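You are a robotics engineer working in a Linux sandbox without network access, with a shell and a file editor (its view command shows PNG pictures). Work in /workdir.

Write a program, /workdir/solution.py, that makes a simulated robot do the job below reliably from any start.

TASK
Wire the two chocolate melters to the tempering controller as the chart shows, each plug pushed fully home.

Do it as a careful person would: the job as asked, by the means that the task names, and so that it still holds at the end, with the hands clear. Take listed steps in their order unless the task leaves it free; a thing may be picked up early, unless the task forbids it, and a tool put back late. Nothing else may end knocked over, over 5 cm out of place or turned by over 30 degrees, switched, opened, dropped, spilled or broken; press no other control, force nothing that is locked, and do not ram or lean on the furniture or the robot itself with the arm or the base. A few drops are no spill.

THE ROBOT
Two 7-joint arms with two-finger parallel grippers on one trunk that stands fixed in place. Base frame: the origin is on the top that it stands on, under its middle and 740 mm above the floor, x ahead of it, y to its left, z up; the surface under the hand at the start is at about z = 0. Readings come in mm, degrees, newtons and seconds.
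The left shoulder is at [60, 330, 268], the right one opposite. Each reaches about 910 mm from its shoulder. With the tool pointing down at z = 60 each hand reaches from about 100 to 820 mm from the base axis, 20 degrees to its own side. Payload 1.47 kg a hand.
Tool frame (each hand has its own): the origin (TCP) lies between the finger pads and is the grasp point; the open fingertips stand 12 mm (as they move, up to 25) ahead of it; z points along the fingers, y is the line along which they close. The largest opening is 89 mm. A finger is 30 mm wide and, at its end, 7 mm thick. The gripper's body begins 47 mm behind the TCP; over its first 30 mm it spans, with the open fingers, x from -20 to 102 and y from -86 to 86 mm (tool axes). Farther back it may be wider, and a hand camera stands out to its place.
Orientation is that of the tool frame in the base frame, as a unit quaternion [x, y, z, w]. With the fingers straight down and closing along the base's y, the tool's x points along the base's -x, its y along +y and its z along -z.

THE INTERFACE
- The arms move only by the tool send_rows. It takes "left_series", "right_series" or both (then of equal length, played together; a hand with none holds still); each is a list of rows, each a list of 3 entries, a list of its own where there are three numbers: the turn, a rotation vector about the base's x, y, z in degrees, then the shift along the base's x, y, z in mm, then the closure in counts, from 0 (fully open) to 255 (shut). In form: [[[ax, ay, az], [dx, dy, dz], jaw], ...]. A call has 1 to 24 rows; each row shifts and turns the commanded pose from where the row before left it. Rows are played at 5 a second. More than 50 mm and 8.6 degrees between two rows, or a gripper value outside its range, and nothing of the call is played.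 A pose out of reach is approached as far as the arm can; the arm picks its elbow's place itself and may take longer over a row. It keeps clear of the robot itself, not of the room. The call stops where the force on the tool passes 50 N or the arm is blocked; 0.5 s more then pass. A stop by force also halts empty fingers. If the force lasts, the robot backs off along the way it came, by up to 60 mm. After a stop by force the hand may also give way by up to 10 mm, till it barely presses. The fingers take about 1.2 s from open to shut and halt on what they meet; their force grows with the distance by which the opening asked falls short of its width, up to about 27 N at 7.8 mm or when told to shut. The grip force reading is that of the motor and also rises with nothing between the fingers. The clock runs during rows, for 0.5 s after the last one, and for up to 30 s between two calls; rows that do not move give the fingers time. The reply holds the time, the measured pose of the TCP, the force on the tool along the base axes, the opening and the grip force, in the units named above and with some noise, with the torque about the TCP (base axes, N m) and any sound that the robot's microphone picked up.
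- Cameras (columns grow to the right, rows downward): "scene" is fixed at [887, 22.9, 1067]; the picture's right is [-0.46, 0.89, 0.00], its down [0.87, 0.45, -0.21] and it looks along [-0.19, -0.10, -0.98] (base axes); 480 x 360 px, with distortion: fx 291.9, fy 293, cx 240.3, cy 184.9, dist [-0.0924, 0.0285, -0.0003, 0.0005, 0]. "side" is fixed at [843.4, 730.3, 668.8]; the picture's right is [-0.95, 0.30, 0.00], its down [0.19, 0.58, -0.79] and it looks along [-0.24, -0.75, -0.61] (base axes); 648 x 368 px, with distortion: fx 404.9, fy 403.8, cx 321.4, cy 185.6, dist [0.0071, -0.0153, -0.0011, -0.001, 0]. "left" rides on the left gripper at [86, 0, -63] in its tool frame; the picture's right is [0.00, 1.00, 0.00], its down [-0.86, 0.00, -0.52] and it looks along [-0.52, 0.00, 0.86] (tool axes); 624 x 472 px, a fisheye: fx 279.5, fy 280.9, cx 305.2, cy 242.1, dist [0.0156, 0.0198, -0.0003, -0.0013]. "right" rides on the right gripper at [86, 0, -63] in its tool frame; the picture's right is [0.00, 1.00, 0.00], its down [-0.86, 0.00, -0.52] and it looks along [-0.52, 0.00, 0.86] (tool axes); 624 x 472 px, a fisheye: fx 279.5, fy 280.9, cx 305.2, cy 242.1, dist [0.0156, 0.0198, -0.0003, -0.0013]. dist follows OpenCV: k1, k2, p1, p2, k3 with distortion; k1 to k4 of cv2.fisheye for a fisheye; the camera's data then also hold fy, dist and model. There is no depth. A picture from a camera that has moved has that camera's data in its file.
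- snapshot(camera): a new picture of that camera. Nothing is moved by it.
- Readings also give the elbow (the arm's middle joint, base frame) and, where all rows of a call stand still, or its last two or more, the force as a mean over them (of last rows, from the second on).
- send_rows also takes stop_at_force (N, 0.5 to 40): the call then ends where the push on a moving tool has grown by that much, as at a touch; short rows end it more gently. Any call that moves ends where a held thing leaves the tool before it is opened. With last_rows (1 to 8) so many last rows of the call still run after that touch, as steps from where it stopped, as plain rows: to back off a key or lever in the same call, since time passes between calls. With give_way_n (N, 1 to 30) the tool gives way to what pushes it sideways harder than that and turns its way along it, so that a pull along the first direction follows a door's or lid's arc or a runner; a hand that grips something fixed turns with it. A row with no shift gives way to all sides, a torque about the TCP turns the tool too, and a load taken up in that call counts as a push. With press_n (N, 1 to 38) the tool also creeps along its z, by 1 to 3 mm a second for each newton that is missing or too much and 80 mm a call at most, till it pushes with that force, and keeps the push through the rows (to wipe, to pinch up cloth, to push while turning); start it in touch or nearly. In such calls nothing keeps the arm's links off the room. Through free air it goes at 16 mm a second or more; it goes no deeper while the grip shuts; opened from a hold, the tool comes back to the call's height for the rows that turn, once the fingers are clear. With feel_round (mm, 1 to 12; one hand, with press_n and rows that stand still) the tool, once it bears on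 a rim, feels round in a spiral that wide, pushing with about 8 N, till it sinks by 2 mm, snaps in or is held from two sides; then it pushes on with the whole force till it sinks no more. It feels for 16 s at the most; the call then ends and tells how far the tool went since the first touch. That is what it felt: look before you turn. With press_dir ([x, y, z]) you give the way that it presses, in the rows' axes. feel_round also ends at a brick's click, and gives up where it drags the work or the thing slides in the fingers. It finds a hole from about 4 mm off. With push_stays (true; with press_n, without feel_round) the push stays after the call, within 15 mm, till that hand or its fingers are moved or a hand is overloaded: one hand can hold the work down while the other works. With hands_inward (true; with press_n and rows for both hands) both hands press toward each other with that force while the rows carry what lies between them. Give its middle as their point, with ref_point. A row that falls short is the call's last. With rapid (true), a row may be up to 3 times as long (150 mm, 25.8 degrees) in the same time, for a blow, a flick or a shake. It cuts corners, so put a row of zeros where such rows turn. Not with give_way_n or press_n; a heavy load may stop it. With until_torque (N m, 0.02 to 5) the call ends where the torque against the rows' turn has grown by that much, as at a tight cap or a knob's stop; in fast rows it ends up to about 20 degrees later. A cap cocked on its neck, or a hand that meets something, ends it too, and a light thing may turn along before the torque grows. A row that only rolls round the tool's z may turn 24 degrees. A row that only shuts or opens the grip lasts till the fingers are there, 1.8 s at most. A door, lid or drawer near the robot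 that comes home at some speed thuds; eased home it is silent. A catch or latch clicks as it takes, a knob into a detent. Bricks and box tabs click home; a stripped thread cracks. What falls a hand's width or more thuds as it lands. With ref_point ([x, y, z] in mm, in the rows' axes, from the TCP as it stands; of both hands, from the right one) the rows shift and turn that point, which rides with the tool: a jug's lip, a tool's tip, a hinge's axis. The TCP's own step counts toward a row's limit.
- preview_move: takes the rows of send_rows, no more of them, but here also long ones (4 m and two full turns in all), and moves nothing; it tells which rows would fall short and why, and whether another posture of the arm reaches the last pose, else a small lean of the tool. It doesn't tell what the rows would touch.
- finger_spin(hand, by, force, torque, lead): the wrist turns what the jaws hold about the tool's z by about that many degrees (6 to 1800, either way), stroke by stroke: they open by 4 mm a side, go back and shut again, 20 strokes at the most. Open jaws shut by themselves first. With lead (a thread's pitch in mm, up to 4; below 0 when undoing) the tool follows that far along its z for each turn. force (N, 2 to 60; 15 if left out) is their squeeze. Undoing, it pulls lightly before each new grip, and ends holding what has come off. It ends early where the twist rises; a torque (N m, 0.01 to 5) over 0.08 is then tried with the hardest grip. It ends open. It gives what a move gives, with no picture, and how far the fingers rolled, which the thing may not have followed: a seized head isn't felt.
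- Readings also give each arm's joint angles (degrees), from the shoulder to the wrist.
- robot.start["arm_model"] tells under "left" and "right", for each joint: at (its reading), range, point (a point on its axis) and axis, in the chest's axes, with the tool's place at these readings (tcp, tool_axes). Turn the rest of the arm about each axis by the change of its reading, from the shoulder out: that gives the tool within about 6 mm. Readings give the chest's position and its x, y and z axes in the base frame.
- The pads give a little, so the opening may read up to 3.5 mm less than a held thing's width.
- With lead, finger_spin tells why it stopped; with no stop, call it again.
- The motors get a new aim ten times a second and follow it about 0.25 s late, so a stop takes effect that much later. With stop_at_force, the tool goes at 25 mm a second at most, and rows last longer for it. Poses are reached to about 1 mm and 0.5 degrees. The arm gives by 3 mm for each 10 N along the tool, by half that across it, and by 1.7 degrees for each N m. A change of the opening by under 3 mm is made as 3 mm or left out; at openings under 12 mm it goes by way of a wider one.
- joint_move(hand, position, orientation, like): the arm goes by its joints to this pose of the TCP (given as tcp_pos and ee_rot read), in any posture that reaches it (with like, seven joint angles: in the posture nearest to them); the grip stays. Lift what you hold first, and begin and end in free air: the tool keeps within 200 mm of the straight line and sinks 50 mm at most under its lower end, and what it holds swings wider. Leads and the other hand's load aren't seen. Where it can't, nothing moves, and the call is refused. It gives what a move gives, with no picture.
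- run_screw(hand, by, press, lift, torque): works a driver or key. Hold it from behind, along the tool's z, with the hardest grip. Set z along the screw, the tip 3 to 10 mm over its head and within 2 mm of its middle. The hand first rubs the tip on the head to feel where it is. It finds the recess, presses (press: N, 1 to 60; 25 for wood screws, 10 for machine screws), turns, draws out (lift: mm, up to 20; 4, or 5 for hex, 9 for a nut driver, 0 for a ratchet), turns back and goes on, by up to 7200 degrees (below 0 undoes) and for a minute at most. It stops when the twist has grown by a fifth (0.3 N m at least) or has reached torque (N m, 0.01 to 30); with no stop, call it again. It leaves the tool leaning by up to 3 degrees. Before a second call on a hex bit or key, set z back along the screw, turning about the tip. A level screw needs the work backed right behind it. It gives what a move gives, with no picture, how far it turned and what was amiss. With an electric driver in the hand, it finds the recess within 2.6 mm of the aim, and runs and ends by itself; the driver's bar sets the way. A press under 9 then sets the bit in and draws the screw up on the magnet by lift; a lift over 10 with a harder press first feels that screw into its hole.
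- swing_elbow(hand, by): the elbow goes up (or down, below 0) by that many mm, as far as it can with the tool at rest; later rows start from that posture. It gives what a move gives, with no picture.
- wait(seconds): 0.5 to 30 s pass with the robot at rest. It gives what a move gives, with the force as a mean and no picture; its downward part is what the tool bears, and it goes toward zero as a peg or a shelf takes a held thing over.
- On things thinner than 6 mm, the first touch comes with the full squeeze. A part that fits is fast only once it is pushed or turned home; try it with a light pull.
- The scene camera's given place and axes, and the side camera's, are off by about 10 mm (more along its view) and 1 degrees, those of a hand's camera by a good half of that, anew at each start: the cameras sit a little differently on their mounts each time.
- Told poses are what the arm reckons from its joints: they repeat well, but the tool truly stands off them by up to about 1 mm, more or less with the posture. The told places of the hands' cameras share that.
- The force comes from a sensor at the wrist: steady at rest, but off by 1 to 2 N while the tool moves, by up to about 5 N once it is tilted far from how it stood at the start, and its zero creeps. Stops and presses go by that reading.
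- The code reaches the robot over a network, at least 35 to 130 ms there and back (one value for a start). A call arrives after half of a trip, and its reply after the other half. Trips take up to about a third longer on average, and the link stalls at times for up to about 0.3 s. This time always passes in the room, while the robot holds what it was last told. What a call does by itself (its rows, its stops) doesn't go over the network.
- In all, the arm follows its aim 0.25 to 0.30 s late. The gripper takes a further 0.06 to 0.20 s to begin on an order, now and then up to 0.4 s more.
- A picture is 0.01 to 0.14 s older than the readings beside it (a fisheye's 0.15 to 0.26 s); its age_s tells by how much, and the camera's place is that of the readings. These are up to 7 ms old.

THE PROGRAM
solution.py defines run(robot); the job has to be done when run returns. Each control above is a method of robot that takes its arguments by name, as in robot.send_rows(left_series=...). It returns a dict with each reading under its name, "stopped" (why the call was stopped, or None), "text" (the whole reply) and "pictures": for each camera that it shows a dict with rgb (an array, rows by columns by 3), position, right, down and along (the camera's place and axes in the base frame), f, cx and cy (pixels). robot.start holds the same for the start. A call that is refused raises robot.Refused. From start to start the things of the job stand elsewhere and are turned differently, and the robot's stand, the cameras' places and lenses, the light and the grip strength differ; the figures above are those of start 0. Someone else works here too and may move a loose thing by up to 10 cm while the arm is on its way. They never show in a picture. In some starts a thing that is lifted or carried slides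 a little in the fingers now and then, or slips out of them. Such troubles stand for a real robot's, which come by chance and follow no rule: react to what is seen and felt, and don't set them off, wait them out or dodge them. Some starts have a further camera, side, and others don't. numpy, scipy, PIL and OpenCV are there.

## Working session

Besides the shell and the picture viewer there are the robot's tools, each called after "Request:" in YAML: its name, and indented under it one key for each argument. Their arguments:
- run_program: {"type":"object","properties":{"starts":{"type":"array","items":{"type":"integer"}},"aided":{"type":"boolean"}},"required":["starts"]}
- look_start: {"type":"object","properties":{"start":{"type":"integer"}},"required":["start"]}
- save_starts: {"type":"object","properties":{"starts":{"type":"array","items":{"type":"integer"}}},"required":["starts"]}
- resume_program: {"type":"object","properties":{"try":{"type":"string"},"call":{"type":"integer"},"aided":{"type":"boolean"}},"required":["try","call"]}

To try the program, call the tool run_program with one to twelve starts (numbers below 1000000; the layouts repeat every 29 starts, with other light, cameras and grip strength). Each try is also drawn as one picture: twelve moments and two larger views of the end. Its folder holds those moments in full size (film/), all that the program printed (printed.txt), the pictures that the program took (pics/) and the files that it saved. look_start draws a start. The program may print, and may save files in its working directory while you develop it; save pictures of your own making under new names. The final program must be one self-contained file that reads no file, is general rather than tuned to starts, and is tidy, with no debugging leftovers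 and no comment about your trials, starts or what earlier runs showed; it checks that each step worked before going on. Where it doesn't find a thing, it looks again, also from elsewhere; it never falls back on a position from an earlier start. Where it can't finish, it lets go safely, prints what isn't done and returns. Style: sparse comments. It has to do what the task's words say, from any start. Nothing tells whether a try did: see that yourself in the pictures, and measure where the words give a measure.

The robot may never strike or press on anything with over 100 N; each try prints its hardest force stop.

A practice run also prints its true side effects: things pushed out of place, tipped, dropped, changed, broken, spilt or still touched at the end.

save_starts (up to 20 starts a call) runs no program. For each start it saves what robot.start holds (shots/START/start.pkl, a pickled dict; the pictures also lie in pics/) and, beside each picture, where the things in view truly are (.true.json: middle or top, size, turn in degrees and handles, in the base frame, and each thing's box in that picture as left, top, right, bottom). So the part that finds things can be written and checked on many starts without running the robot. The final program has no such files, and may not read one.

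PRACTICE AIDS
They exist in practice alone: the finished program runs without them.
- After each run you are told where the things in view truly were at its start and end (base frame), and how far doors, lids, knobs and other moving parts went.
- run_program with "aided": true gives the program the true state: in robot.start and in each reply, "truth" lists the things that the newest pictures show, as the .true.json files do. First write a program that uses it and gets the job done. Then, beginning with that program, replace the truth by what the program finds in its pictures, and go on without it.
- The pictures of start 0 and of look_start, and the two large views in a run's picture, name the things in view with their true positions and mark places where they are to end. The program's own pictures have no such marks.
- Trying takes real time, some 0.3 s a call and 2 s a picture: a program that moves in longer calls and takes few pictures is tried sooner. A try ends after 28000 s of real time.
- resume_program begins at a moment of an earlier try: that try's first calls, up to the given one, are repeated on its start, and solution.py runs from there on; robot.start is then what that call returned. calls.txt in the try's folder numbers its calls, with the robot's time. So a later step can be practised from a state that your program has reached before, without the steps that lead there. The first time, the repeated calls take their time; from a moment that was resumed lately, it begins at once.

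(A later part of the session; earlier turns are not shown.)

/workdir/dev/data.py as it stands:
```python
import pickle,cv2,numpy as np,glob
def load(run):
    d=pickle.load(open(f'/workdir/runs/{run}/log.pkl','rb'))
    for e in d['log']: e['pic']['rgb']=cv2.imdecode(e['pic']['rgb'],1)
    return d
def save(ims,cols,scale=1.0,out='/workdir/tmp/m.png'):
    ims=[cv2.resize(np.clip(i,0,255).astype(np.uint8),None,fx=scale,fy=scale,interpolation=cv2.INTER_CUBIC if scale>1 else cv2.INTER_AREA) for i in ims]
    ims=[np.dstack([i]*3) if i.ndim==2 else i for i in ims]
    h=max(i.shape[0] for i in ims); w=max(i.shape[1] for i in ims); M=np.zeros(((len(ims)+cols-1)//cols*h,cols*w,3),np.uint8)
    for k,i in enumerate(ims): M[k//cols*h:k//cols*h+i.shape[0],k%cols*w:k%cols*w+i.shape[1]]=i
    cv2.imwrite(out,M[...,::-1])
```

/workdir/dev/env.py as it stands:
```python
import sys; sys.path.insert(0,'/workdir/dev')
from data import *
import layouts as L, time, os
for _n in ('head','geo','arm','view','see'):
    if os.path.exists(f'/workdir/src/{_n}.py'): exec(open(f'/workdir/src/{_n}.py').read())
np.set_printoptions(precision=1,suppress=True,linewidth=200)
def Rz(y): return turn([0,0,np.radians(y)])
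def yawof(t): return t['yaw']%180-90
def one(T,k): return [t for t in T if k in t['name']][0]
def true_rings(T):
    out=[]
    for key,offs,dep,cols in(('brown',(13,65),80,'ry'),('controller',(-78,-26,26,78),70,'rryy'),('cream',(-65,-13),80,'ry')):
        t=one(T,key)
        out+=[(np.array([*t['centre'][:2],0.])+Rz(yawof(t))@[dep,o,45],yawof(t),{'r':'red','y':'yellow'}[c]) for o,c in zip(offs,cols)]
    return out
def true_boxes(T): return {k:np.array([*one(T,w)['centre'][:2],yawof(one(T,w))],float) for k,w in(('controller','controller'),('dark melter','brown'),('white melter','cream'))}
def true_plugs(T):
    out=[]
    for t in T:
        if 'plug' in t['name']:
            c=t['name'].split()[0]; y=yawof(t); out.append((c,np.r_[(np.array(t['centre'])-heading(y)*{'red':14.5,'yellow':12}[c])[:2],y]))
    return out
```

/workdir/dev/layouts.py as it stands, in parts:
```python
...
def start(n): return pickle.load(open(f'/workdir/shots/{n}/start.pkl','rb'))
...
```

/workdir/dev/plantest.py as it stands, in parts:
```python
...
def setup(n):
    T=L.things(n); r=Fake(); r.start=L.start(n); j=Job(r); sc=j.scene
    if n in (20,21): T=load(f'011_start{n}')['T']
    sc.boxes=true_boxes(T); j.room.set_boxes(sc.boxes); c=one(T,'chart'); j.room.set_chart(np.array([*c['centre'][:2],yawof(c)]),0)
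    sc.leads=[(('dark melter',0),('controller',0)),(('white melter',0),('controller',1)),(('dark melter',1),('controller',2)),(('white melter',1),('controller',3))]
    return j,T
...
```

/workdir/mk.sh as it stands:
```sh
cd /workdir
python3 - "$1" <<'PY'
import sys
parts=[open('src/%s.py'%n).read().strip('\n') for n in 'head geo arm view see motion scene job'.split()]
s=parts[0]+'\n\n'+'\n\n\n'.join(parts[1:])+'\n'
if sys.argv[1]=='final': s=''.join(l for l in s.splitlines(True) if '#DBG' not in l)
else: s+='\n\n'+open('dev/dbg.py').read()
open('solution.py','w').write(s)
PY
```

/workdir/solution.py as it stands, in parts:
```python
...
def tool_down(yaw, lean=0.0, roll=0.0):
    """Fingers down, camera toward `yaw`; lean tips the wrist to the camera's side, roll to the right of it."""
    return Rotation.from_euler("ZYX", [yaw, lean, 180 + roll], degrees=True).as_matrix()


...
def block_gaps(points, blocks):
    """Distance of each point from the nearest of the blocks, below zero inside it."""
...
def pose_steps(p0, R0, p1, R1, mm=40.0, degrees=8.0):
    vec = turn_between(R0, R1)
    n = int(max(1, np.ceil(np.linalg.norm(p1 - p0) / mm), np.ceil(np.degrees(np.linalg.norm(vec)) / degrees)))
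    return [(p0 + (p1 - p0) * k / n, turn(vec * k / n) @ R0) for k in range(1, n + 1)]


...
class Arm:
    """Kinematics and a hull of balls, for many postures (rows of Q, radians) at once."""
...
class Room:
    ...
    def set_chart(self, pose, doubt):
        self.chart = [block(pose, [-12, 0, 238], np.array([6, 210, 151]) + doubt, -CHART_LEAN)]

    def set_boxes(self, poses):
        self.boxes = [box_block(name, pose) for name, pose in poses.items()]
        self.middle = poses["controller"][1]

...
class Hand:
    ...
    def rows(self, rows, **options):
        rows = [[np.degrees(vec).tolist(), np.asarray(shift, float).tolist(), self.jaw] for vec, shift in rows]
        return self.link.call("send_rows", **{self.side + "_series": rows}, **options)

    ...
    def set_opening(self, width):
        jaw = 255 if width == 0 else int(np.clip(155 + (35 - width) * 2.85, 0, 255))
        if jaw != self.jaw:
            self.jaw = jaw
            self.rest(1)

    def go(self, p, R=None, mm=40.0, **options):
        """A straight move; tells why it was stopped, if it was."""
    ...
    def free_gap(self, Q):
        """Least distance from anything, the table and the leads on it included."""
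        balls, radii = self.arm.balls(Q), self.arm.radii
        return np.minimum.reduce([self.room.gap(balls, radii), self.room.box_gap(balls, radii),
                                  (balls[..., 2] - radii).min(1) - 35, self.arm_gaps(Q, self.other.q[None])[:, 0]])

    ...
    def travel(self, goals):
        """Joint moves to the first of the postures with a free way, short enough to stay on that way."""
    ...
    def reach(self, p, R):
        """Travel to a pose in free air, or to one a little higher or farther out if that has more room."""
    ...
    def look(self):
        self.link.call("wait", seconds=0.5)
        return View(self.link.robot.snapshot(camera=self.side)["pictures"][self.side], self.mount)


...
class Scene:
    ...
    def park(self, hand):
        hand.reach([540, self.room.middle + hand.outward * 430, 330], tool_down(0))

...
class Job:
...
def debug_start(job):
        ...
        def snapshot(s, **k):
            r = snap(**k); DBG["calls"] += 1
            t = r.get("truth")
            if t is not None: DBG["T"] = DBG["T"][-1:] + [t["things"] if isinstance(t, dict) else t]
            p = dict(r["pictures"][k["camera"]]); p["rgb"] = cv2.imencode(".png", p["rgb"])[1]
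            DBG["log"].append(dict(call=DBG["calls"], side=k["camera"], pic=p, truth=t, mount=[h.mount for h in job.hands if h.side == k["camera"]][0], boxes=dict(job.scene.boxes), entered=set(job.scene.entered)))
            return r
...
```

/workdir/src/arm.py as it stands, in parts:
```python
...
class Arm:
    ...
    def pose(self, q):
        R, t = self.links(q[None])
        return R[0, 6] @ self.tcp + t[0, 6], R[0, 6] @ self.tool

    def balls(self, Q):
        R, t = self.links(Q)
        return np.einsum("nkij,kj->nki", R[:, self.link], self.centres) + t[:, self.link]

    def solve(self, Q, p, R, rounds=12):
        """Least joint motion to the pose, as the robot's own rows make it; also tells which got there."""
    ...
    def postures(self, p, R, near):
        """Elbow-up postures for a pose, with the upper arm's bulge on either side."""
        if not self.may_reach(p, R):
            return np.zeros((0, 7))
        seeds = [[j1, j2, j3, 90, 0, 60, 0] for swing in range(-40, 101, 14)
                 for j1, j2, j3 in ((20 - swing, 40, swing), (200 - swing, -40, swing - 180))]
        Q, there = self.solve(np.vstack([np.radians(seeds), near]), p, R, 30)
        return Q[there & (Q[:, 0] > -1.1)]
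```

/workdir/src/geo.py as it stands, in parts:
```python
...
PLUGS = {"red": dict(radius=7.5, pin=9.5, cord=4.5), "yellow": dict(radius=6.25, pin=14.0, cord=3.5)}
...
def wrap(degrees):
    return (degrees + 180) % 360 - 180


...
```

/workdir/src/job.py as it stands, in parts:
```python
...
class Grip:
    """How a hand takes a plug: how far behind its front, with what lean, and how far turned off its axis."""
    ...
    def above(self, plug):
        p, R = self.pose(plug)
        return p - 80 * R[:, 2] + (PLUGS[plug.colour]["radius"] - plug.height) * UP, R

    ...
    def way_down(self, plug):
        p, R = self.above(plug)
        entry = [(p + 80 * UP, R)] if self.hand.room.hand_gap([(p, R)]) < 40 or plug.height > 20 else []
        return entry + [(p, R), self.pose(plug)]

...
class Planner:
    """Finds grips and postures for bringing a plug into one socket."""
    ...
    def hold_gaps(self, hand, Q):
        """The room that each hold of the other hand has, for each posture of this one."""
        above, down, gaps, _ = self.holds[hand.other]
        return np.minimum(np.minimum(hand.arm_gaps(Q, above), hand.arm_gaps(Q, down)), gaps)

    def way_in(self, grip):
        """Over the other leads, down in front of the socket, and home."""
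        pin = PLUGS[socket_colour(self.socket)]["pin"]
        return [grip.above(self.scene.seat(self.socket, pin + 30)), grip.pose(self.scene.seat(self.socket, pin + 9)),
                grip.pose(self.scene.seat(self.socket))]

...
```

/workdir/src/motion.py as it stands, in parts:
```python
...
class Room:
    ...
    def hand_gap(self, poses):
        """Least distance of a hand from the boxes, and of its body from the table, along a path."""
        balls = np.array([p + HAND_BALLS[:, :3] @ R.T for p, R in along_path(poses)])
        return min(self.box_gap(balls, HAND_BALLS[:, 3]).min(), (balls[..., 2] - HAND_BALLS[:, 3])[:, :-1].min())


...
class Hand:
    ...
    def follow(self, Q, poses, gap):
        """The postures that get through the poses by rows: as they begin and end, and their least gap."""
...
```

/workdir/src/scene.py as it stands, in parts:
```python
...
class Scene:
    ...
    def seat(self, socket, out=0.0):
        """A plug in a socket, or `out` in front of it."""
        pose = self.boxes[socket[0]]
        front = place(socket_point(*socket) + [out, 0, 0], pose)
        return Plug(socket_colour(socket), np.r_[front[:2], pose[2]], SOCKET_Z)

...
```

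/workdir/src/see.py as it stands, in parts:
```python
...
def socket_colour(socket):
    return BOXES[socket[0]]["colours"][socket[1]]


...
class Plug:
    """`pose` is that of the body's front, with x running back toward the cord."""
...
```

```bash
cd /workdir && cat > tmp/c2.py <<'EOF'
exec(open('/workdir/dev/plantest.py').read().split("if __name__")[0])
LEAST_GAP=-100
def diag(n,k):
    j,T=setup(n); sc=j.scene; items=[]
    for col in PLUGS:
        P=sorted([Plug(c,q,PLUGS[c]['radius']) for c,q in true_plugs(T) if c==col],key=lambda p:p.pose[1])
        S=[s for l in sc.leads if socket_colour(l[0])==col for s in sorted(l,key=lambda s:sc.seat(s).pose[1])]
        items+=list(zip(P,S))
    p,s=items[k]; pl=Planner(sc,s); print('==',n,p.pose,s,sc.seat(s).pose,'chart',one(T,'chart')['centre'])
    for h in j.hands:
        g=Grip(h); path=g.way_down(p); wi=pl.way_in(g); path+=[g.above(p),wi[0]]
        print(h.side,'hand gap',round(j.room.hand_gap(path)),'entry' if len(path)>4 else '')
        Q=h.arm.postures(*path[0],h.q)
        if len(Q):
            print('  pick gaps',np.sort(h.follow(Q,path[:-1],h.room_gap)[2]).round()[::-1][:8])
            Q,end,gaps=h.follow(Q,path+wi[1:],h.room_gap)
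            if len(Q):
                hg=pl.hold_gaps(h,end).max(1)
                for i in np.argsort(-np.minimum(gaps,hg))[:3]: print('  ',np.degrees(Q[i]).round(),np.degrees(end[i]).round(),gaps[i].round(),hg[i].round())
        Q=h.arm.postures(*wi[0],h.q)
        Q,end,gaps=h.follow(Q,wi,h.room_gap)
        if len(Q):
            hg=pl.hold_gaps(h,end).max(1)
            for i in np.argsort(-np.minimum(gaps,hg))[:2]: print('   free',np.degrees(end[i]).round(),gaps[i].round(),hg[i].round())
for a in ((0,3),(0,5),(2,1),(2,4),(3,1),(3,2),(4,3),(16,4),(24,1),(24,4),(13,2)): diag(*a)
EOF
python3 tmp/c2.py
```

```text
== 0 [610.5  81.5  -2. ] ('white melter', 0) [500. 146.   0.] chart [235.0, 20.0, 190.0]
left hand gap 39 
  pick gaps [ -5.  -7. -16. -19. -24. -24. -27. -28.]
   [24. 40. -1. 79.  2. 63. 20.] [ 23.  21.  -2. 119.   2.  44.  20.] -5.0 12.0
   [16. 41. 10. 79. -6. 63. 24.] [ 11.  21.  10. 119.  -4.  44.  24.] -7.0 17.0
   [ 32.  41. -12.  79.  10.  64.  16.] [ 35.  21. -14. 119.   9.  44.  15.] -16.0 7.0
   free [ 171.  -24. -149.  118.  -16.   45.   33.] 66.0 26.0
   free [ 171.  -24. -149.  118.  -16.   45.   33.] 66.0 26.0
right hand gap 39 
   free [ 26.  55.  32.  67. -26.  66.  58.] 8.0 59.0
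   free [ 24.  57.  36.  67. -30.  67.  59.] 4.0 59.0
== 0 [559.  137.2   4. ] ('controller', 2) [505.5  -1.8   1. ] chart [235.0, 20.0, 190.0]
left hand gap 43 
  pick gaps [70. 70. 70. 66. 11. 11.  2.  1.]
   [ 21.  27.  -2. 101.   3.  55.  22.] [33. 33.  2. 99.  1. 50. 35.] 6.0 59.0
   [ 11.  27.  10. 101.  -4.  55.  26.] [24. 33. 13. 99. -7. 51. 40.] 2.0 59.0
   [ 32.  27. -14. 101.   9.  55.  17.] [ 43.  33. -10.  99.   9.  51.  30.] -1.0 59.0
   free [25. 33. 12. 99. -6. 51. 40.] 7.0 59.0
   free [34. 33.  1. 99.  2. 50. 35.] 5.0 59.0
right hand gap 43 
  pick gaps [  3.   2.   0.  -2.  -6. -12. -19. -29.]
   [ 31.  69.  34.  34. -30.  85.  45.] [  1.  40.  40.  99. -28.  55.  51.] -2.0 32.0
   [ 32.  68.  30.  34. -26.  84.  44.] [  5.  38.  36.  99. -24.  54.  49.] -2.0 32.0
   [ 30.  69.  37.  34. -32.  85.  46.] [ -1.  41.  43.  98. -31.  56.  53.] -4.0 32.0
   free [ 34.  32.   1. 100.   1.  50.  33.] 36.0 32.0
   free [ 43.  33. -10. 100.   9.  51.  28.] 30.0 32.0
== 2 [ 719.6 -179.5   31. ] ('controller', 0) [ 550. -103.    0.] chart [274.0, -125.0, 190.0]
left hand gap 39 
   free [ 18.  60.  40.  63. -34.  71.  55.] 14.0 25.0
   free [ 18.  60.  39.  63. -33.  70.  54.] 13.0 25.0
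right hand gap 39 
  pick gaps [-43. -45. -45. -47. -50. -52. -54. -55.]
   [ 19.  66. -16.  35.  14.  83. -21.] [ 43.  33. -23. 102.  17.  51.  12.] -45.0 48.0
   [ 16.  65.  -7.  35.   6.  83. -19.] [ 34.  31. -12. 102.  10.  50.  17.] -47.0 52.0
   [ 21.  67. -23.  34.  21.  84. -23.] [ 51.  35. -32. 102.  24.  53.   8.] -48.0 45.0
   free [ 50.  35. -31. 102.  23.  53.   8.] 18.0 45.0
   free [ 52.  36. -33. 102.  25.  53.   7.] 16.0 44.0
== 2 [618.    9.2   4. ] ('dark melter', 1) [ 552.7 -191.1   10. ] chart [274.0, -125.0, 190.0]
left hand gap 43 
  pick gaps [94. 94. 94. 94. 86. 70. 52. 31.]
right hand gap 43 
  pick gaps [-41. -42. -43. -44. -46. -46. -48. -50.]
   [ 45.  56. -29.  57.  26.  75.  15.] [ 47.  31. -35. 108.  23.  50. -10.] -41.0 2.0
   [ 20.  54.  19.  57. -15.  73.  32.] [ -4.  28.  21. 109. -13.  48.  14.] -42.0 11.0
   [ 45.  57. -31.  57.  27.  76.  15.] [ 48.  32. -37. 108.  24.  51. -11.] -43.0 2.0
   free [  6.  27.  11. 109.  -6.  47.  10.] 9.0 11.0
   free [ 16.  26.  -1. 109.   1.  47.   5.] 13.0 9.0
== 3 [ 599.  -400.8   15. ] ('controller', 0) [ 552.5 -195.6    5. ] chart [279.0, -163.0, 190.0]
left hand gap 29 
right hand gap 29 
  pick gaps [22. 19. 13.  5. -1. -3. -3. -3.]
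   [ 147.  -32. -148.   98.  -21.   58.   -8.] [ 164.  -31. -146.  109.  -21.   50.   24.] -1.0 38.0
   [-13.  28.   8.  99.  -6.  56. -17.] [  4.  27.  12. 110.  -6.  47.  14.] -3.0 33.0
   [ -2.  28.  -5.  99.   1.  56. -22.] [ 16.  26.  -1. 110.   1.  47.   9.] -3.0 31.0
   free [ 45.  31. -34. 109.  23.  50.  -6.] 25.0 29.0
   free [ 37.  29. -24. 109.  16.  48.  -1.] 23.0 29.0
== 3 [ 628.6 -177.8    7. ] ('controller', 1) [ 548.  -143.8    5. ] chart [279.0, -163.0, 190.0]
left hand gap 39 
right hand gap 39 
  pick gaps [-13. -15. -17. -21. -23. -26. -32. -37.]
   [ 31.  40. -23.  84.  17.  63.  -2.] [ 41.  30. -23. 107.  16.  49.   4.] -13.0 36.0
   [ 38.  42. -32.  83.  23.  65.  -6.] [ 49.  33. -33. 106.  23.  51.  -0.] -15.0 36.0
   [ 24.  38. -13.  84.   9.  62.   2.] [ 31.  29. -12. 107.   9.  48.   9.] -17.0 36.0
   free [ 49.  33. -33. 106.  23.  51.  -1.] 25.0 36.0
   free [ 41.  30. -23. 107.  16.  49.   4.] 22.0 36.0
== 4 [611.8  57.9 -24. ] ('white melter', 0) [500. 246.   0.] chart [238.0, 118.0, 190.0]
left hand gap 39 
  pick gaps [-39. -40. -41. -41. -43. -45. -46. -47.]
   [ 44.  46. -27.  73.  21.  68.  -9.] [ 48.  21. -39. 124.  20.  44.  -4.] -39.0 -7.0
   [ 58.  56. -53.  71.  43.  76. -19.] [ 73.  39. -68. 122.  46.  55. -22.] -40.0 -7.0
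   [ -0.  51.  42.  72. -33.  72.  19.] [-34.  23.  45. 124. -23.  44.  26.] -43.0 19.0
   free [ 136.  -29. -123.  123.  -32.   48.   33.] 22.0 22.0
   free [ 138.  -27. -126.  124.  -30.   47.   31.] 21.0 22.0
right hand gap 39 
  pick gaps [81. 80. 79. 78. 73. 61. 46. 30.]
== 16 [644.4 -20.9  14. ] ('dark melter', 1) [ 536.3 -201.7   -6. ] chart [235.0, -92.0, 190.0]
left hand gap 43 
  pick gaps [53. 53. 52. 51. 50. 49. 49. 42.]
right hand gap 43 
  pick gaps [-37. -38. -39. -40. -42. -44. -47. -48.]
   [ 11.  62.  37.  49. -32.  80.  25.] [-24.  30.  41. 114. -25.  49.  37.] -40.0 33.0
   [ 13.  61.  33.  49. -28.  79.  24.] [-20.  28.  36. 114. -20.  48.  34.] -40.0 31.0
   [ 15.  60.  27.  50. -23.  78.  22.] [-13.  26.  29. 114. -15.  47.  30.] -43.0 31.0
   free [ 148.  -34. -130.  113.  -32.   51.   42.] 24.0 34.0
   free [ 149.  -33. -131.  113.  -31.   51.   41.] 23.0 34.0
== 24 [ 566.7 -254.7   -9. ] ('controller', 0) [ 511.9 -110.8   -5. ] chart [235.0, -125.0, 190.0]
left hand gap 39 
   free [ 24.  51.  28.  74. -22.  63.  49.] 48.0 23.0
   free [ 21.  53.  34.  73. -27.  65.  51.] 56.0 23.0
right hand gap 39 
  pick gaps [  1.  -1.  -5. -11. -15. -16. -17. -17.]
   [ 34.  26. -30. 107.  16.  55.   5.] [ 47.  26. -24. 113.  17.  47.  18.] -15.0 52.0
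   [ 23.  24. -18. 107.  10.  54.  10.] [ 36.  25. -13. 113.   9.  46.  23.] -16.0 57.0
   [ 143.  -34. -128.  106.  -30.   59.   36.] [ 158.  -37. -128.  111.  -34.   52.   52.] -17.0 59.0
   free [ 57.  29. -36. 112.  24.  49.  12.] 6.0 48.0
   free [ 47.  27. -25. 113.  17.  47.  17.] 3.0 52.0
== 24 [571.4   3.1 -15. ] ('dark melter', 1) [ 509.3 -203.7   -4. ] chart [235.0, -125.0, 190.0]
left hand gap 35 
  pick gaps [81. 81. 81. 81. 81. 81. 79. 56.]
right hand gap 35 
  pick gaps [-28. -35. -41. -42. -43. -44. -45. -45.]
   [ 55.  45. -35.  80.  28.  66.  30.] [ 53.  25. -40. 120.  23.  46.   2.] -28.0 7.0
   [ 48.  42. -25.  80.  20.  64.  34.] [ 43.  22. -29. 121.  16.  44.   7.] -35.0 7.0
   [ 40.  40. -14.  80.  12.  63.  39.] [ 31.  20. -17. 121.  10.  43.  11.] -41.0 7.0
   free [ 51.  24. -38. 120.  22.  46.   3.] 7.0 7.0
   free [ 41.  21. -27. 121.  15.  44.   8.] 5.0 7.0
== 13 [ 651.5 -114.     0. ] ('controller', 1) [529. -62.   0.] chart [249.0, -33.0, 190.0]
left hand gap 39 
   free [ 23.  45.  20.  82. -14.  59.  46.] 27.0 33.0
   free [30. 44. 11. 82. -7. 58. 42.] 22.0 33.0
right hand gap 39 
  pick gaps [ -8. -11. -12. -21. -26. -27. -29. -30.]
   [14. 47.  8. 69. -5. 68. 22.] [ 19.  31.  11. 103.  -5.  49.  32.] -8.0 59.0
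   [20. 46. -2. 69.  3. 68. 18.] [ 29.  30.  -1. 103.   2.  49.  27.] -11.0 59.0
   [  8.  48.  18.  68. -13.  69.  25.] [ 10.  32.  21. 103. -12.  50.  36.] -12.0 59.0
   free [ 169.  -41. -133.  101.  -34.   56.   50.] 53.0 59.0
   free [ 170.  -41. -134.  101.  -33.   55.   49.] 52.0 59.0
```

```bash
cd /workdir && python3 - <<'EOF'
a=open('/workdir/src/arm.py').read()
a=a.replace('''        seeds = [[j1, j2, j3, 90, 0, 60, 0] for swing in range(-40, 101, 14)
                 for j1, j2, j3 in ((20 - swing, 40, swing), (200 - swing, -40, swing - 180))]
        Q, there = self.solve(np.vstack([np.radians(seeds), near]), p, R, 30)
        return Q[there & (Q[:, 0] > -1.1)]''','''        seeds = [[j1, j2, j3, 90, 0, 60, 0] for swing in range(-54, 101, 14)
                 for j1, j2, j3 in ((20 - swing, 40, swing), (wrap(200 - swing), -40, wrap(swing - 180)))]
        Q, there = self.solve(np.vstack([np.radians(seeds), near]), p, R, 30)
        return Q[there]''')
open('/workdir/src/arm.py','w').write(a)
EOF
bash mk.sh dev; python3 tmp/c2.py
```

```text
== 0 [610.5  81.5  -2. ] ('white melter', 0) [500. 146.   0.] chart [235.0, 20.0, 190.0]
left hand gap 39 
  pick gaps [ 13.  12.  -5.  -7. -16. -16. -19. -24.]
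   [-164.  -41. -170.   79.   -6.   64.   24.] [-169.  -21. -170.  119.   -4.   44.   24.] 13.0 17.0
   [-163.  -40. -172.   79.   -5.   63.   24.] [-167.  -21. -171.  119.   -3.   44.   23.] 12.0 16.0
   [24. 40. -1. 79.  2. 63. 20.] [ 23.  21.  -2. 119.   2.  44.  20.] -5.0 12.0
   free [ 171.  -24. -149.  118.  -16.   45.   33.] 66.0 26.0
   free [ 170.  -24. -147.  118.  -17.   45.   33.] 67.0 26.0
right hand gap 39 
   free [ 26.  55.  32.  67. -26.  66.  58.] 8.0 59.0
   free [ 24.  57.  36.  67. -30.  67.  59.] 4.0 59.0
== 0 [559.  137.2   4. ] ('controller', 2) [505.5  -1.8   1. ] chart [235.0, 20.0, 190.0]
left hand gap 43 
  pick gaps [70. 70. 70. 66. 35. 34. 11. 11.]
   [-169.  -27. -170.  101.   -4.   55.   26.] [-156.  -33. -167.   99.   -7.   51.   40.] 14.0 58.0
   [-167.  -27. -172.  101.   -3.   55.   26.] [-156.  -33. -168.   99.   -6.   51.   40.] 14.0 58.0
   [ 21.  27.  -2. 101.   3.  55.  22.] [33. 33.  2. 99.  1. 50. 35.] 6.0 58.0
   free [-155.  -33. -168.   99.   -6.   51.   40.] 14.0 58.0
   free [-153.  -33. -171.   99.   -4.   51.   38.] 11.0 58.0
right hand gap 43 
  pick gaps [  3.   2.   0.  -2.  -6. -12. -19. -19.]
   [ 31.  69.  34.  34. -30.  85.  45.] [  1.  40.  40.  99. -28.  55.  51.] -2.0 32.0
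   [ 32.  68.  30.  34. -26.  84.  44.] [  5.  38.  36.  99. -24.  54.  49.] -2.0 32.0
   [ 30.  69.  37.  34. -32.  85.  46.] [ -1.  41.  43.  98. -31.  56.  53.] -4.0 32.0
   free [-156.  -33. -168.  100.   -6.   51.   38.] 52.0 32.0
   free [-153.  -33. -171.  100.   -4.   50.   36.] 48.0 32.0
== 2 [ 719.6 -179.5   31. ] ('controller', 0) [ 550. -103.    0.] chart [274.0, -125.0, 190.0]
left hand gap 39 
   free [ 18.  60.  40.  63. -34.  71.  55.] 14.0 25.0
   free [ 18.  60.  39.  63. -33.  70.  54.] 13.0 25.0
right hand gap 39 
  pick gaps [-42. -42. -43. -43. -45. -45. -45. -47.]
   [-161.  -66.  164.   35.   14.   83.  -21.] [-137.  -33.  157.  102.   17.   51.   12.] -45.0 48.0
   [ 19.  66. -16.  35.  14.  83. -21.] [ 43.  33. -23. 102.  17.  51.  12.] -45.0 48.0
   [-164.  -65.  172.   35.    6.   83.  -19.] [-145.  -31.  167.  102.   10.   50.   17.] -47.0 51.0
   free [ 50.  35. -31. 102.  23.  53.   8.] 18.0 45.0
   free [ 52.  36. -33. 102.  25.  53.   7.] 16.0 44.0
== 2 [618.    9.2   4. ] ('dark melter', 1) [ 552.7 -191.1   10. ] chart [274.0, -125.0, 190.0]
left hand gap 43 
  pick gaps [94. 94. 94. 94. 86. 70. 52. 52.]
right hand gap 43 
  pick gaps [-41. -41. -42. -43. -44. -44. -45. -46.]
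   [-135.  -56.  151.   57.   26.   75.   15.] [-133.  -31.  145.  108.   23.   50.  -10.] -41.0 2.0
   [ 45.  56. -29.  57.  26.  75.  15.] [ 47.  31. -35. 108.  23.  50. -10.] -41.0 2.0
   [ 20.  54.  19.  57. -15.  73.  32.] [ -4.  28.  21. 109. -13.  48.  14.] -42.0 11.0
   free [-172.  -27. -172.  109.   -5.   47.    9.] 10.0 11.0
   free [-172.  -27. -172.  109.   -5.   47.    9.] 10.0 11.0
== 3 [ 599.  -400.8   15. ] ('controller', 0) [ 552.5 -195.6    5. ] chart [279.0, -163.0, 190.0]
left hand gap 29 
right hand gap 29 
  pick gaps [22. 19. 13.  5. -1. -3. -3. -4.]
   [ 147.  -32. -148.   98.  -21.   58.   -8.] [ 164.  -31. -146.  109.  -21.   50.   24.] -1.0 38.0
   [-13.  28.   8.  99.  -6.  56. -17.] [  4.  27.  12. 110.  -6.  47.  14.] -3.0 33.0
   [ -2.  28.  -5.  99.   1.  56. -22.] [ 16.  26.  -1. 110.   1.  47.   9.] -3.0 31.0
   free [ 45.  31. -34. 109.  23.  50.  -6.] 25.0 29.0
   free [ 52.  34. -42. 109.  29.  52. -10.] 23.0 26.0
== 3 [ 628.6 -177.8    7. ] ('controller', 1) [ 548.  -143.8    5. ] chart [279.0, -163.0, 190.0]
left hand gap 39 
right hand gap 39 
  pick gaps [-13. -15. -17. -17. -21. -23. -26. -26.]
   [ 31.  40. -23.  84.  17.  63.  -2.] [ 41.  30. -23. 107.  16.  49.   4.] -13.0 36.0
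   [ 38.  42. -32.  83.  23.  65.  -6.] [ 49.  33. -33. 106.  23.  51.  -0.] -15.0 36.0
   [ 24.  38. -13.  84.   9.  62.   2.] [ 31.  29. -12. 107.   9.  48.   9.] -17.0 36.0
   free [ 49.  33. -33. 106.  23.  51.  -1.] 25.0 36.0
   free [ 41.  30. -23. 107.  16.  49.   4.] 22.0 36.0
== 4 [611.8  57.9 -24. ] ('white melter', 0) [500. 246.   0.] chart [238.0, 118.0, 190.0]
left hand gap 39 
  pick gaps [-39. -40. -41. -41. -41. -43. -45. -46.]
   [ 44.  46. -27.  73.  21.  68.  -9.] [ 48.  21. -39. 124.  20.  44.  -4.] -39.0 -7.0
   [ 58.  56. -53.  71.  43.  76. -19.] [ 73.  39. -68. 122.  46.  55. -22.] -40.0 -7.0
   [ 48.  48. -34.  73.  27.  70. -11.] [ 56.  24. -48. 124.  26.  45.  -8.] -41.0 -8.0
   free [ 136.  -29. -123.  123.  -32.   48.   33.] 22.0 22.0
   free [ 138.  -27. -126.  124.  -30.   47.   31.] 21.0 22.0
right hand gap 39 
  pick gaps [81. 80. 79. 77. 73. 61. 50. 50.]
== 16 [644.4 -20.9  14. ] ('dark melter', 1) [ 536.3 -201.7   -6. ] chart [235.0, -92.0, 190.0]
left hand gap 43 
  pick gaps [55. 55. 53. 53. 52. 51. 50. 49.]
right hand gap 43 
  pick gaps [-37. -38. -39. -40. -42. -44. -45. -45.]
   [ 11.  62.  37.  49. -32.  80.  25.] [-24.  30.  41. 114. -25.  49.  37.] -40.0 34.0
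   [ 13.  61.  33.  49. -28.  79.  24.] [-20.  28.  36. 114. -20.  48.  34.] -40.0 31.0
   [ 15.  60.  27.  50. -23.  78.  22.] [-13.  26.  29. 114. -15.  47.  30.] -43.0 31.0
   free [ 148.  -34. -130.  113.  -32.   51.   42.] 24.0 34.0
   free [ 149.  -33. -131.  113.  -31.   51.   41.] 23.0 34.0
== 24 [ 566.7 -254.7   -9. ] ('controller', 0) [ 511.9 -110.8   -5. ] chart [235.0, -125.0, 190.0]
left hand gap 39 
   free [ 28.  49.  21.  74. -16.  62.  46.] 37.0 23.0
   free [ 24.  51.  28.  74. -22.  63.  49.] 48.0 23.0
right hand gap 39 
  pick gaps [  1.  -1.  -5. -11. -15. -16. -17. -17.]
   [ 34.  26. -30. 107.  16.  55.   5.] [ 47.  26. -24. 113.  17.  47.  18.] -15.0 52.0
   [ 23.  24. -18. 107.  10.  54.  10.] [ 36.  25. -13. 113.   9.  46.  23.] -16.0 57.0
   [ 143.  -34. -128.  106.  -30.   59.   36.] [ 158.  -37. -128.  111.  -34.   52.   52.] -17.0 59.0
   free [ 64.  33. -45. 112.  31.  51.   8.] 7.0 45.0
   free [ 57.  29. -36. 112.  24.  49.  12.] 6.0 48.0
== 24 [571.4   3.1 -15. ] ('dark melter', 1) [ 509.3 -203.7   -4. ] chart [235.0, -125.0, 190.0]
left hand gap 35 
  pick gaps [81. 81. 81. 81. 81. 81. 79. 79.]
right hand gap 35 
  pick gaps [-28. -32. -35. -41. -42. -43. -44. -45.]
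   [ 55.  45. -35.  80.  28.  66.  30.] [ 53.  25. -40. 120.  23.  46.   2.] -28.0 7.0
   [ 59.  48. -43.  79.  35.  69.  27.] [ 61.  28. -49. 120.  30.  48.  -3.] -32.0 7.0
   [ 48.  42. -25.  80.  20.  64.  34.] [ 43.  22. -29. 121.  16.  44.   7.] -35.0 7.0
   free [ 59.  27. -47. 120.  29.  48.  -2.] 9.0 7.0
   free [ 51.  24. -38. 120.  22.  46.   3.] 7.0 7.0
== 13 [ 651.5 -114.     0. ] ('controller', 1) [529. -62.   0.] chart [249.0, -33.0, 190.0]
left hand gap 39 
   free [ 23.  45.  20.  82. -14.  59.  46.] 27.0 32.0
   free [30. 44. 11. 82. -7. 58. 42.] 22.0 32.0
right hand gap 39 
  pick gaps [  3.   3.  -8. -11. -12. -21. -26. -27.]
   [-166.  -47. -172.   69.   -5.   68.   22.] [-161.  -31. -169.  103.   -5.   49.   32.] 3.0 59.0
   [-166.  -47. -172.   69.   -5.   68.   22.] [-161.  -31. -169.  103.   -5.   49.   32.] 3.0 59.0
   [14. 47.  8. 69. -5. 68. 22.] [ 19.  31.  11. 103.  -5.  49.  32.] -8.0 59.0
   free [ 169.  -41. -133.  101.  -34.   56.   50.] 53.0 59.0
   free [ 170.  -41. -134.  101.  -33.   55.   49.] 52.0 59.0
```

```bash
cd /workdir && python3 - <<'EOF'
a=open('/workdir/src/arm.py').read()
a=a.replace('''(wrap(200 - swing), -40, wrap(swing - 180)))]''','''(200 - swing, -40, swing - 180))]''').replace('return Q[there]','return Q[there & (Q[:, 0] > -1.1)]')
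open('/workdir/src/arm.py','w').write(a)
EOF
bash mk.sh dev; cat >> solution.py <<'EOF'
def run(robot):
    j=Job(robot); debug_start(j); L,R=j.hands
    def truth(k):
        t=robot.snapshot(camera='scene')['truth']; t=t['things'] if isinstance(t,dict) else t
        return [x for x in t if k in x['name']][0]
    def chart():
        c=truth('chart'); p=np.array([*c['centre'][:2],c['yaw']%180-90.]); return p,c
    for h in j.hands: h.go(np.r_[h.pos[:2]+[40,0],470])
    p,c=chart(); j.room.set_chart(p,0); print(c)
    j.scene.boxes={k:np.array([*truth(w)['centre'][:2],truth(w)['yaw']%180-90.]) for k,w in(('controller','controller'),('dark melter','brown'),('white melter','cream'))}
    j.room.set_boxes(j.scene.boxes); j.scene.park(L); h=R
    for y,want in ((-255,[34,26,-30]),(-255,[143,-34,-128]),(-150,[40,30,-25]),(-150,[0,30,25]),(-380,[147,-32,-148]),(-380,[-10,28,8]),(-60,[0,40,30]),(-60,[150,-35,-130]),(-255,[60,35,-50])):
        p,c0=chart(); j.room.set_chart(p,0)
        for x in (520,490,460,430,400):
            Q=h.arm.postures(np.array([x,y,180.]),tool_down(0),h.q); g=h.free_gap(Q)
            k=np.abs(np.degrees(Q[:,:3])-want).sum(1).argmin()
            if g[k]>12: break
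        else: print('skip',y,want); continue
        try: h.travel(Q[k][None])
        except Trouble as e: print(e); continue
        print('probe',y,want,x,np.degrees(h.q).round())
        back=[h.pos]
        for i in range(70):
            B=h.arm.balls(h.q[None])[0]; g=block_gaps(B,j.room.chart)-h.arm.radii
            if g.min()<6:
                p,c=chart(); moved=c['centre']!=c0['centre'] or c['tilt']!=c0['tilt'] or c['yaw']!=c0['yaw']
                hit=moved or 'leant' in j.link.state['text'] or j.link.state['stopped']
                if hit or g.min()<-35: print('  ',h.pos,np.degrees(h.q).round(),'gap %.1f ball'%g.min(),g.argmin(),np.argsort(g)[:3],np.sort(g)[:3],c['centre'],c['tilt'],c['yaw'],'leant' in j.link.state['text']); break
            step=max(7,min(30,2*g.min()))
            d=np.array([1,0,0]) if h.pos[0]<600 else np.array([.5,0,-.85]) if h.pos[2]>60 else np.array([1,0,0])
            before=h.pos; h.go(h.pos+step*d,tool_down(0)); back.append(h.pos)
            if np.linalg.norm(h.pos-before)<2: print('   stuck',h.pos,g.min()); break
        for b in back[::-4]+back[:1]: h.go(b)
EOF
```

```text
(no output)
```

Request:
run_program:
  starts: [24]
  aided: true

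```text
start 24: the program crashed; ended at 72 s after 78 calls; force stops 0; side effects: none; picture: runs/012_start24/film.png
truly, at the start (base frame, mm): red heater lead middle [747.0, -161.0, 3.0]; red plug middle [621.0, -215.0, 8.0], turned 80.0 degrees; red plug middle [647.0, -67.0, 8.0], turned 80.0 degrees; yellow probe lead middle [723.0, 313.0, 2.0]; yellow plug middle [619.0, 220.0, 6.0], turned 99.0 degrees; yellow plug middle [595.0, 368.0, 6.0], turned 99.0 degrees; red heater lead middle [683.0, -348.0, 3.0]; red plug middle [558.0, -405.0, 8.0], turned 81.0 degrees; red plug middle [581.0, -257.0, 8.0], turned 81.0 degrees; yellow probe lead middle [716.0, 42.0, 2.0]; yellow plug middle [583.0, 0.0, 6.0], turned 75.0 degrees; yellow plug middle [622.0, 145.0, 6.0], turned 75.0 degrees; wiring chart middle [235.0, -125.0, 190.0], turned 88.0 degrees; brown melter middle [425.0, -262.0, 65.0], turned 86.0 degrees; cream melter middle [435.0, 218.0, 65.0], turned 81.0 degrees; tempering controller middle [449.0, -27.0, 52.0], turned 85.0 degrees
truly, at the end (base frame, mm): red heater lead middle [747.0, -161.0, 3.0]; red plug middle [621.0, -215.0, 8.0], turned 80.0 degrees; red plug middle [647.0, -67.0, 8.0], turned 80.0 degrees; yellow probe lead middle [723.0, 313.0, 2.0]; yellow plug middle [619.0, 220.0, 6.0], turned 99.0 degrees; yellow plug middle [595.0, 368.0, 6.0], turned 99.0 degrees; red heater lead middle [683.0, -348.0, 3.0]; red plug middle [558.0, -405.0, 8.0], turned 81.0 degrees; red plug middle [581.0, -257.0, 8.0], turned 81.0 degrees; yellow probe lead middle [716.0, 42.0, 2.0]; yellow plug middle [583.0, 0.0, 6.0], turned 75.0 degrees; yellow plug middle [622.0, 145.0, 6.0], turned 75.0 degrees; brown melter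 middle [425.0, -262.0, 65.0], turned 86.0 degrees; cream melter middle [435.0, 218.0, 65.0], turned 81.0 degrees; tempering controller middle [449.0, -27.0, 52.0], turned 85.0 degrees
44.   3. -35. 122.   2.  55.   8.]
probe -255 [34, 26, -30] 520 [ 50.   3. -41. 123.   2.  55.   8.]
  !! send_rows right 19.4 None ['the right upper arm leant on something, up to 8 N']
   [ 621.1 -255.3  162.6] [ 39.  26. -37.  99.  18.  60.  -4.] gap 3.9 ball 9 [ 9 10  8] [ 3.9  8.3 22.4] [236.0, -126.0, 190.0] 0 89.0 True
   way right 2 0 -1 [ 147.   -3. -137.  122.   -3.   55.   11.]
probe -255 [143, -34, -128] 520 [ 137.   -4. -127.  123.   -4.   55.   12.]
  !! send_rows right 29.7 None ['the right upper arm leant on something, up to 8 N']
   [ 619.8 -255.1  163.5] [ 150.  -29. -134.   99.  -23.   63.   22.] gap 3.8 ball 9 [ 9 10  8] [ 3.8 10.3 22.1] [238.0, -127.0, 190.0] 0 91.0 True
   way right 2 0 0 [ 37.   8. -16. 116.   3.  56.  20.]
probe -150 [40, 30, -25] 520 [ 35.   8. -14. 116.   2.  57.  20.]
  !! send_rows right 41.5 stopped in row 1 (right hand): the arm was blocked; the commanded pose is now the measured one ['the right upper arm leant on something, up to 33 N']
  !! send_rows right 42.3 None ['the right upper arm leant on something, up to 10 N']
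   [ 629.5 -149.7  143.2] [ 29.  30. -14.  92.   7.  59.  13.] gap 1.9 ball 10 [10  9 11] [ 1.9  3.6 23.7] [238.0, -128.0, 190.0] 0 92.0 True
   way right 4 1 0 [ -6.   8.  28. 116.  -5.  57.  25.]
probe -150 [0, 30, 25] 520 [ -4.   8.  27. 116.  -4.  56.  25.]
  !! send_rows right 54.6 None ['the right upper arm leant on something, up to 10 N']
   [ 623.4 -149.9  157. ] [ -1.  29.  23.  92. -12.  61.  25.] gap -0.7 ball 6 [ 6  5 10] [-0.7 -0.7  0.1] [238.0, -128.0, 190.0] 0 93.0 True
   way right 3 8 -5 [ 150.   -2. -156.  123.   -1.   55.   -5.]
probe -380 [147, -32, -148] 520 [ 138.   -2. -144.  123.   -2.   55.   -5.]
  !! send_rows right 71.8 None ['the right upper arm leant on something, up to 8 N']
Traceback (most recent call last):
  File "solution.py", line 1404, in run
    p,c=chart(); moved=c['centre']!=c0['centre'] or c['tilt']!=c0['tilt'] or c['yaw']!=c0['yaw']
        ~~~~~^^
  File "solution.py", line 1385, in chart
    c=truth('chart'); p=np.array([*c['centre'][:2],c['yaw']%180-90.]); return p,c
  File "solution.py", line 1383, in truth
    return [x for x in t if k in x['name']][0]
           ~~~~~~~~~~~~~~~~~~~~~~~~~~~~~~~~^^^
IndexError: list index out of range
```

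```bash
cd /workdir && wc -l src/*.py solution.py; cat > tmp/c2.py <<'EOF'
exec(open('/workdir/dev/env.py').read())
import re
A=Arm(L.start(24),'right'); rows=[]
for l in open('/workdir/runs/012_start24/trace.txt'):
    w=l.split()
    if w[2]!='right': continue
    b=re.findall(r'\[([^\]]*)\]',l); rows.append((w[1],np.array(b[0].split(','),float),np.array(b[2].split(),float)))
q=None
for name,p,a in rows:
    if name=='joint_move': q=np.radians(a)[None]; print('jm',p,a); continue
    if q is None: continue
    p0,R=A.pose(q[0])
    for pp,RR in pose_steps(p0,R,p,tool_down(0),30): q,_=A.solve(q,pp,RR)
    print('   ',p,a,(np.degrees(q[0])-a).round())
EOF
python3 tmp/c2.py | head -70
```

```text
    87 src/arm.py
    89 src/geo.py
    11 src/head.py
   368 src/job.py
   193 src/motion.py
   206 src/scene.py
   307 src/see.py
    62 src/view.py
  1411 solution.py
  2734 total
jm [ 502.6 -178.5  401.7] [  79.   -0.  -60.   89.   -1.   92. -116.]
jm [ 524.4 -197.6  329.5] [ 75.   1. -59. 100.   0.  79. -75.]
jm [ 530.4 -223.   254. ] [ 52.   2. -40. 111.   1.  68. -34.]
jm [ 520.2 -255.1  179.8] [ 50.   3. -41. 123.   2.  55.   8.]
    [ 550.  -254.7  179.7] [ 47.  11. -41. 115.   8.  58.   2.] [ 1. -1. -0.  1. -0. -1.  1.]
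    [ 580.1 -254.9  179.8] [ 44.  17. -40. 108.  12.  59.  -0.] [ 1. -0. -0.  0.  1.  0. -1.]
    [ 609.8 -255.2  179.2] [ 41.  23. -38. 101.  16.  62.  -3.] [ 1.  0. -1. -0.  0. -0. -0.]
    [ 621.1 -255.3  162.6] [ 39.  26. -37.  99.  18.  60.  -4.] [ 1.  1. -1.  0.  0.  1. -1.]
    [ 620.7 -255.1  162.1] [ 39.  26. -37.  99.  18.  60.  -4.] [ 1.  1. -1.  0.  0.  1. -1.]
    [ 519.1 -254.4  180.3] [ 49.   3. -40. 123.   2.  55.   8.] [ 3.  0. -4. -0.  1.  0. -1.]
    [ 521.  -255.1  180.1] [ 49.   3. -40. 122.   2.  55.   8.] [ 3.  1. -4.  0.  1.  0. -1.]
jm [ 524.  -254.7  199.5] [ 82.  -0. -73. 123.  -0.  55.  10.]
jm [ 519.9 -255.   180.1] [ 137.   -4. -127.  123.   -4.   55.   12.]
    [ 550.  -254.8  180.2] [ 139.  -13. -127.  115.  -12.   58.   17.] [ 0.  1. -1.  1.  1. -1.  0.]
    [ 580.1 -255.3  180. ] [ 145.  -19. -132.  108.  -16.   60.   20.] [-2. -0.  2.  0. -1.  0.  0.]
    [ 610.  -254.8  180.3] [ 148.  -25. -133.  101.  -20.   63.   22.] [-1. -1.  1. -1. -1.  0. -0.]
    [ 619.8 -255.1  163.5] [ 150.  -29. -134.   99.  -23.   63.   22.] [-1.  0.  0.  0. -0. -1.  1.]
    [ 619.5 -255.2  163.6] [ 150.  -29. -134.   99.  -23.   63.   22.] [-1.  0.  0.  0. -0. -1.  1.]
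    [ 519.2 -254.7  179.5] [ 135.   -4. -125.  122.   -4.   56.   12.] [-1. -0.  1.  1. -0. -1.  0.]
    [ 520.8 -255.2  180.7] [ 135.   -5. -125.  122.   -5.   56.   12.] [-1.  1.  1.  0.  1. -1.  1.]
jm [ 528.8 -221.2  216.5] [108.  -0. -94. 120.  -2.  56.  15.]
jm [ 528.2 -186.7  211.5] [ 68.   3. -50. 118.  -0.  56.  18.]
jm [ 520.  -150.   180.5] [ 35.   8. -14. 116.   2.  57.  20.]
    [ 549.6 -149.8  179.6] [ 34.  13. -14. 109.   4.  58.  17.] [-0. -0. -0.  1. -0. -0.  1.]
    [ 580.2 -150.7  180.2] [ 32.  18. -14. 103.   5.  60.  16.] [ 0.  0. -1. -1.  0.  0. -1.]
    [ 610.1 -150.   179.6] [ 30.  24. -14.  94.   6.  63.  14.] [ 0. -0. -1.  1.  1. -0. -0.]
    [ 622.8 -149.5  155.2] [ 29.  28. -14.  92.   7.  61.  13.] [ 0. -0. -0.  1.  1. -1. -0.]
    [ 629.5 -149.7  143.2] [ 29.  30. -14.  92.   8.  59.  13.] [-0. -0. -0. -0.  0.  0. -0.]
    [ 629.2 -149.8  143.1] [ 29.  30. -14.  92.   8.  59.  13.] [-0. -0. -0. -0.  0.  0. -0.]
    [ 549.2 -149.7  179.7] [ 33.  13. -14. 110.   3.  58.  18.] [ 1. -0. -1. -0.  1. -0. -1.]
    [ 520.2 -150.4  180.4] [ 34.   8. -13. 116.   2.  56.  20.] [ 2. -0. -2.  0.  0.  0. -0.]
jm [ 490.  -109.9  178.6] [ 38.   7. -10. 117.  -1.  58.  23.]
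jm [ 593.4 -148.7  255.6] [  6.   5.  14. 113.  -4.  45.  23.]
jm [ 518.9 -149.8  180. ] [ -4.   8.  27. 116.  -4.  56.  25.]
    [ 549.7 -150.1  179.9] [ -4.  14.  26. 110.  -7.  58.  25.] [ 0. -0.  0. -0. -0.  0.  0.]
    [ 580.3 -150.1  180. ] [ -3.  19.  25. 102.  -9.  61.  25.] [-0.  0.  0.  0. -0. -0.  0.]
    [ 610.4 -150.   179.3] [ -1.  25.  24.  94. -11.  63.  25.] [-1.  0.  0.  0. -0.  0.  0.]
    [ 616.7 -150.3  168.6] [ -1.  27.  23.  94. -11.  62.  25.] [-1. -0.  1. -0. -1.  0.  0.]
    [ 620.  -150.2  163.5] [ -1.  28.  23.  93. -12.  62.  25.] [-1. -0.  1. -0. -0. -0.  1.]
    [ 623.4 -149.9  157. ] [ -1.  29.  23.  92. -12.  61.  25.] [-0. -0.  0.  0. -1.  0.  1.]
    [ 623.4 -149.9  157.2] [ -1.  29.  23.  92. -12.  61.  25.] [-0. -0.  0.  0. -1.  0.  1.]
    [ 580.1 -150.   179.7] [ -2.  19.  24. 102.  -9.  60.  25.] [-1.  0.  1.  0. -0.  0.  0.]
    [ 518.3 -150.3  180.3] [ -4.   8.  26. 117.  -4.  56.  24.] [-1. -0.  1. -0. -0.  0.  1.]
jm [ 548.8 -224.9  221.3] [ 34.   4. -20. 115.  -7.  58.  18.]
jm [ 563.  -301.   261.3] [ 29.  -0. -23. 114.  -9.  59.  11.]
jm [ 544.6 -341.5  221.3] [ 106.   -1. -106.  119.   -5.   57.    3.]
jm [ 519.9 -380.5  179.8] [ 138.   -2. -144.  123.   -2.   55.   -5.]
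    [ 550.2 -380.1  179.3] [ 138.   -9. -142.  116.   -7.   57.   -1.] [ 1.  0. -1.  0.  1. -1. -0.]
    [ 580.1 -379.9  179.8] [ 139.  -16. -142.  109.  -11.   59.    3.] [ 2.  1. -2.  0.  0. -0. -1.]
    [ 610.3 -380.2  179.8] [ 144.  -22. -145.  101.  -14.   61.    4.] [ 0.  0.  0.  0. -0.  0.  0.]
    [ 625.  -379.7  154. ] [ 145.  -26. -145.   99.  -17.   60.    6.] [ 1. -0. -1.  0.  0. -1. -0.]
    [ 639.5 -379.7  128.8] [ 147.  -32. -146.   97.  -20.   58.    8.] [ 1.  1. -1. -0.  1. -0. -1.]
    [ 655.4 -380.   103.5] [ 146.  -38. -144.   93.  -25.   58.   11.] [ 4.  2. -5.  1.  4. -1. -3.]
    [ 665.7 -379.5   86.1] [ 148.  -41. -144.   91.  -27.   57.   11.] [ 3.  2. -6.  0.  4. -1. -2.]
```

```bash
cd /workdir && cp solution.py tmp/probe_sol.py && bash mk.sh dev && cat >> solution.py <<'EOF'
def run(robot):
    j=Job(robot); debug_start(j); L,R=j.hands
    for h in j.hands: h.go(np.r_[h.pos[:2]+[40,0],470])
    j.room.set_chart(np.array([235,20,0.]),5)
    L.set_opening(15); R.set_opening(89)
    out=[]
    # right hand looks along +y, level
    R.reach([520,-130,330],tool_down(180,0,0))
    for yaw in (0,90):
        L.reach([600,130,300],tool_down(yaw))
        Rr=tool_down(-90,62)
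        R.reach([600,-130,400],Rr); v=R.look(); out.append((v.pic,L.pos,L.rot))
    pickle.dump(out,open('hand.pkl','wb'))
EOF
```

```text
(no output)
```

Request:
run_program:
  starts: [0]
  aided: true

```text
start 0: the program ran to its end; ended at 28 s after 21 calls; force stops 0; side effects: none; picture: runs/013_start0/film.png
truly, at the start (base frame, mm): red heater lead middle [738.0, 3.0, 4.0]; red plug middle [621.0, -69.0, 8.0], turned 89.0 degrees; red plug middle [625.0, 81.0, 7.0], turned 88.0 degrees; yellow probe lead middle [738.0, 279.0, 2.0]; yellow plug middle [621.0, 204.0, 6.0], turned 90.0 degrees; yellow plug middle [621.0, 354.0, 6.0], turned 90.0 degrees; red heater lead middle [696.0, -301.0, 3.0]; red plug middle [582.0, -377.0, 8.0], turned 91.0 degrees; red plug middle [580.0, -227.0, 8.0], turned 91.0 degrees; yellow probe lead middle [693.0, 71.0, 2.0]; yellow plug middle [581.0, -11.0, 6.0], turned 94.0 degrees; yellow plug middle [571.0, 138.0, 6.0], turned 94.0 degrees; wiring chart middle [235.0, 20.0, 190.0], turned 90.0 degrees; brown melter middle [434.0, -258.0, 65.0], turned 88.0 degrees; tempering controller middle [436.0, -29.0, 52.0], turned 91.0 degrees; cream melter middle [420.0, 210.0, 65.0], turned 90.0 degrees
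truly, at the end (base frame, mm): red heater lead middle [738.0, 3.0, 4.0]; red plug middle [621.0, -69.0, 8.0], turned 89.0 degrees; red plug middle [625.0, 81.0, 7.0], turned 88.0 degrees; yellow probe lead middle [738.0, 279.0, 2.0]; yellow plug middle [621.0, 204.0, 6.0], turned 90.0 degrees; yellow plug middle [621.0, 354.0, 6.0], turned 90.0 degrees; red heater lead middle [696.0, -301.0, 3.0]; red plug middle [582.0, -377.0, 8.0], turned 91.0 degrees; red plug middle [580.0, -227.0, 8.0], turned 91.0 degrees; yellow probe lead middle [693.0, 71.0, 2.0]; yellow plug middle [581.0, -11.0, 6.0], turned 94.0 degrees; yellow plug middle [571.0, 138.0, 6.0], turned 94.0 degrees; cream melter middle [420.0, 210.0, 65.0], turned 90.0 degrees; tempering controller middle [436.0, -29.0, 52.0], turned 91.0 degrees; brown melter middle [434.0, -258.0, 65.0], turned 88.0 degrees; wiring chart middle [235.0, 20.0, 190.0], turned 90.0 degrees
   way right 2 0 53 [  35.    4.  -13.   95.    1.   81. -157.]
   way left 2 0 29 [ 158.  -32. -119.   78.  -27.   86.   37.]
   way right 2 0 3 [ 10.  13. -13.  92.  65.  86.  76.]
   way left 2 0 26 [ 161.  -29. -125.   78.  -24.   84.  125.]
   way right 2 0 5 [ 12.  13. -15.  92.  65.  87.  76.]
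```

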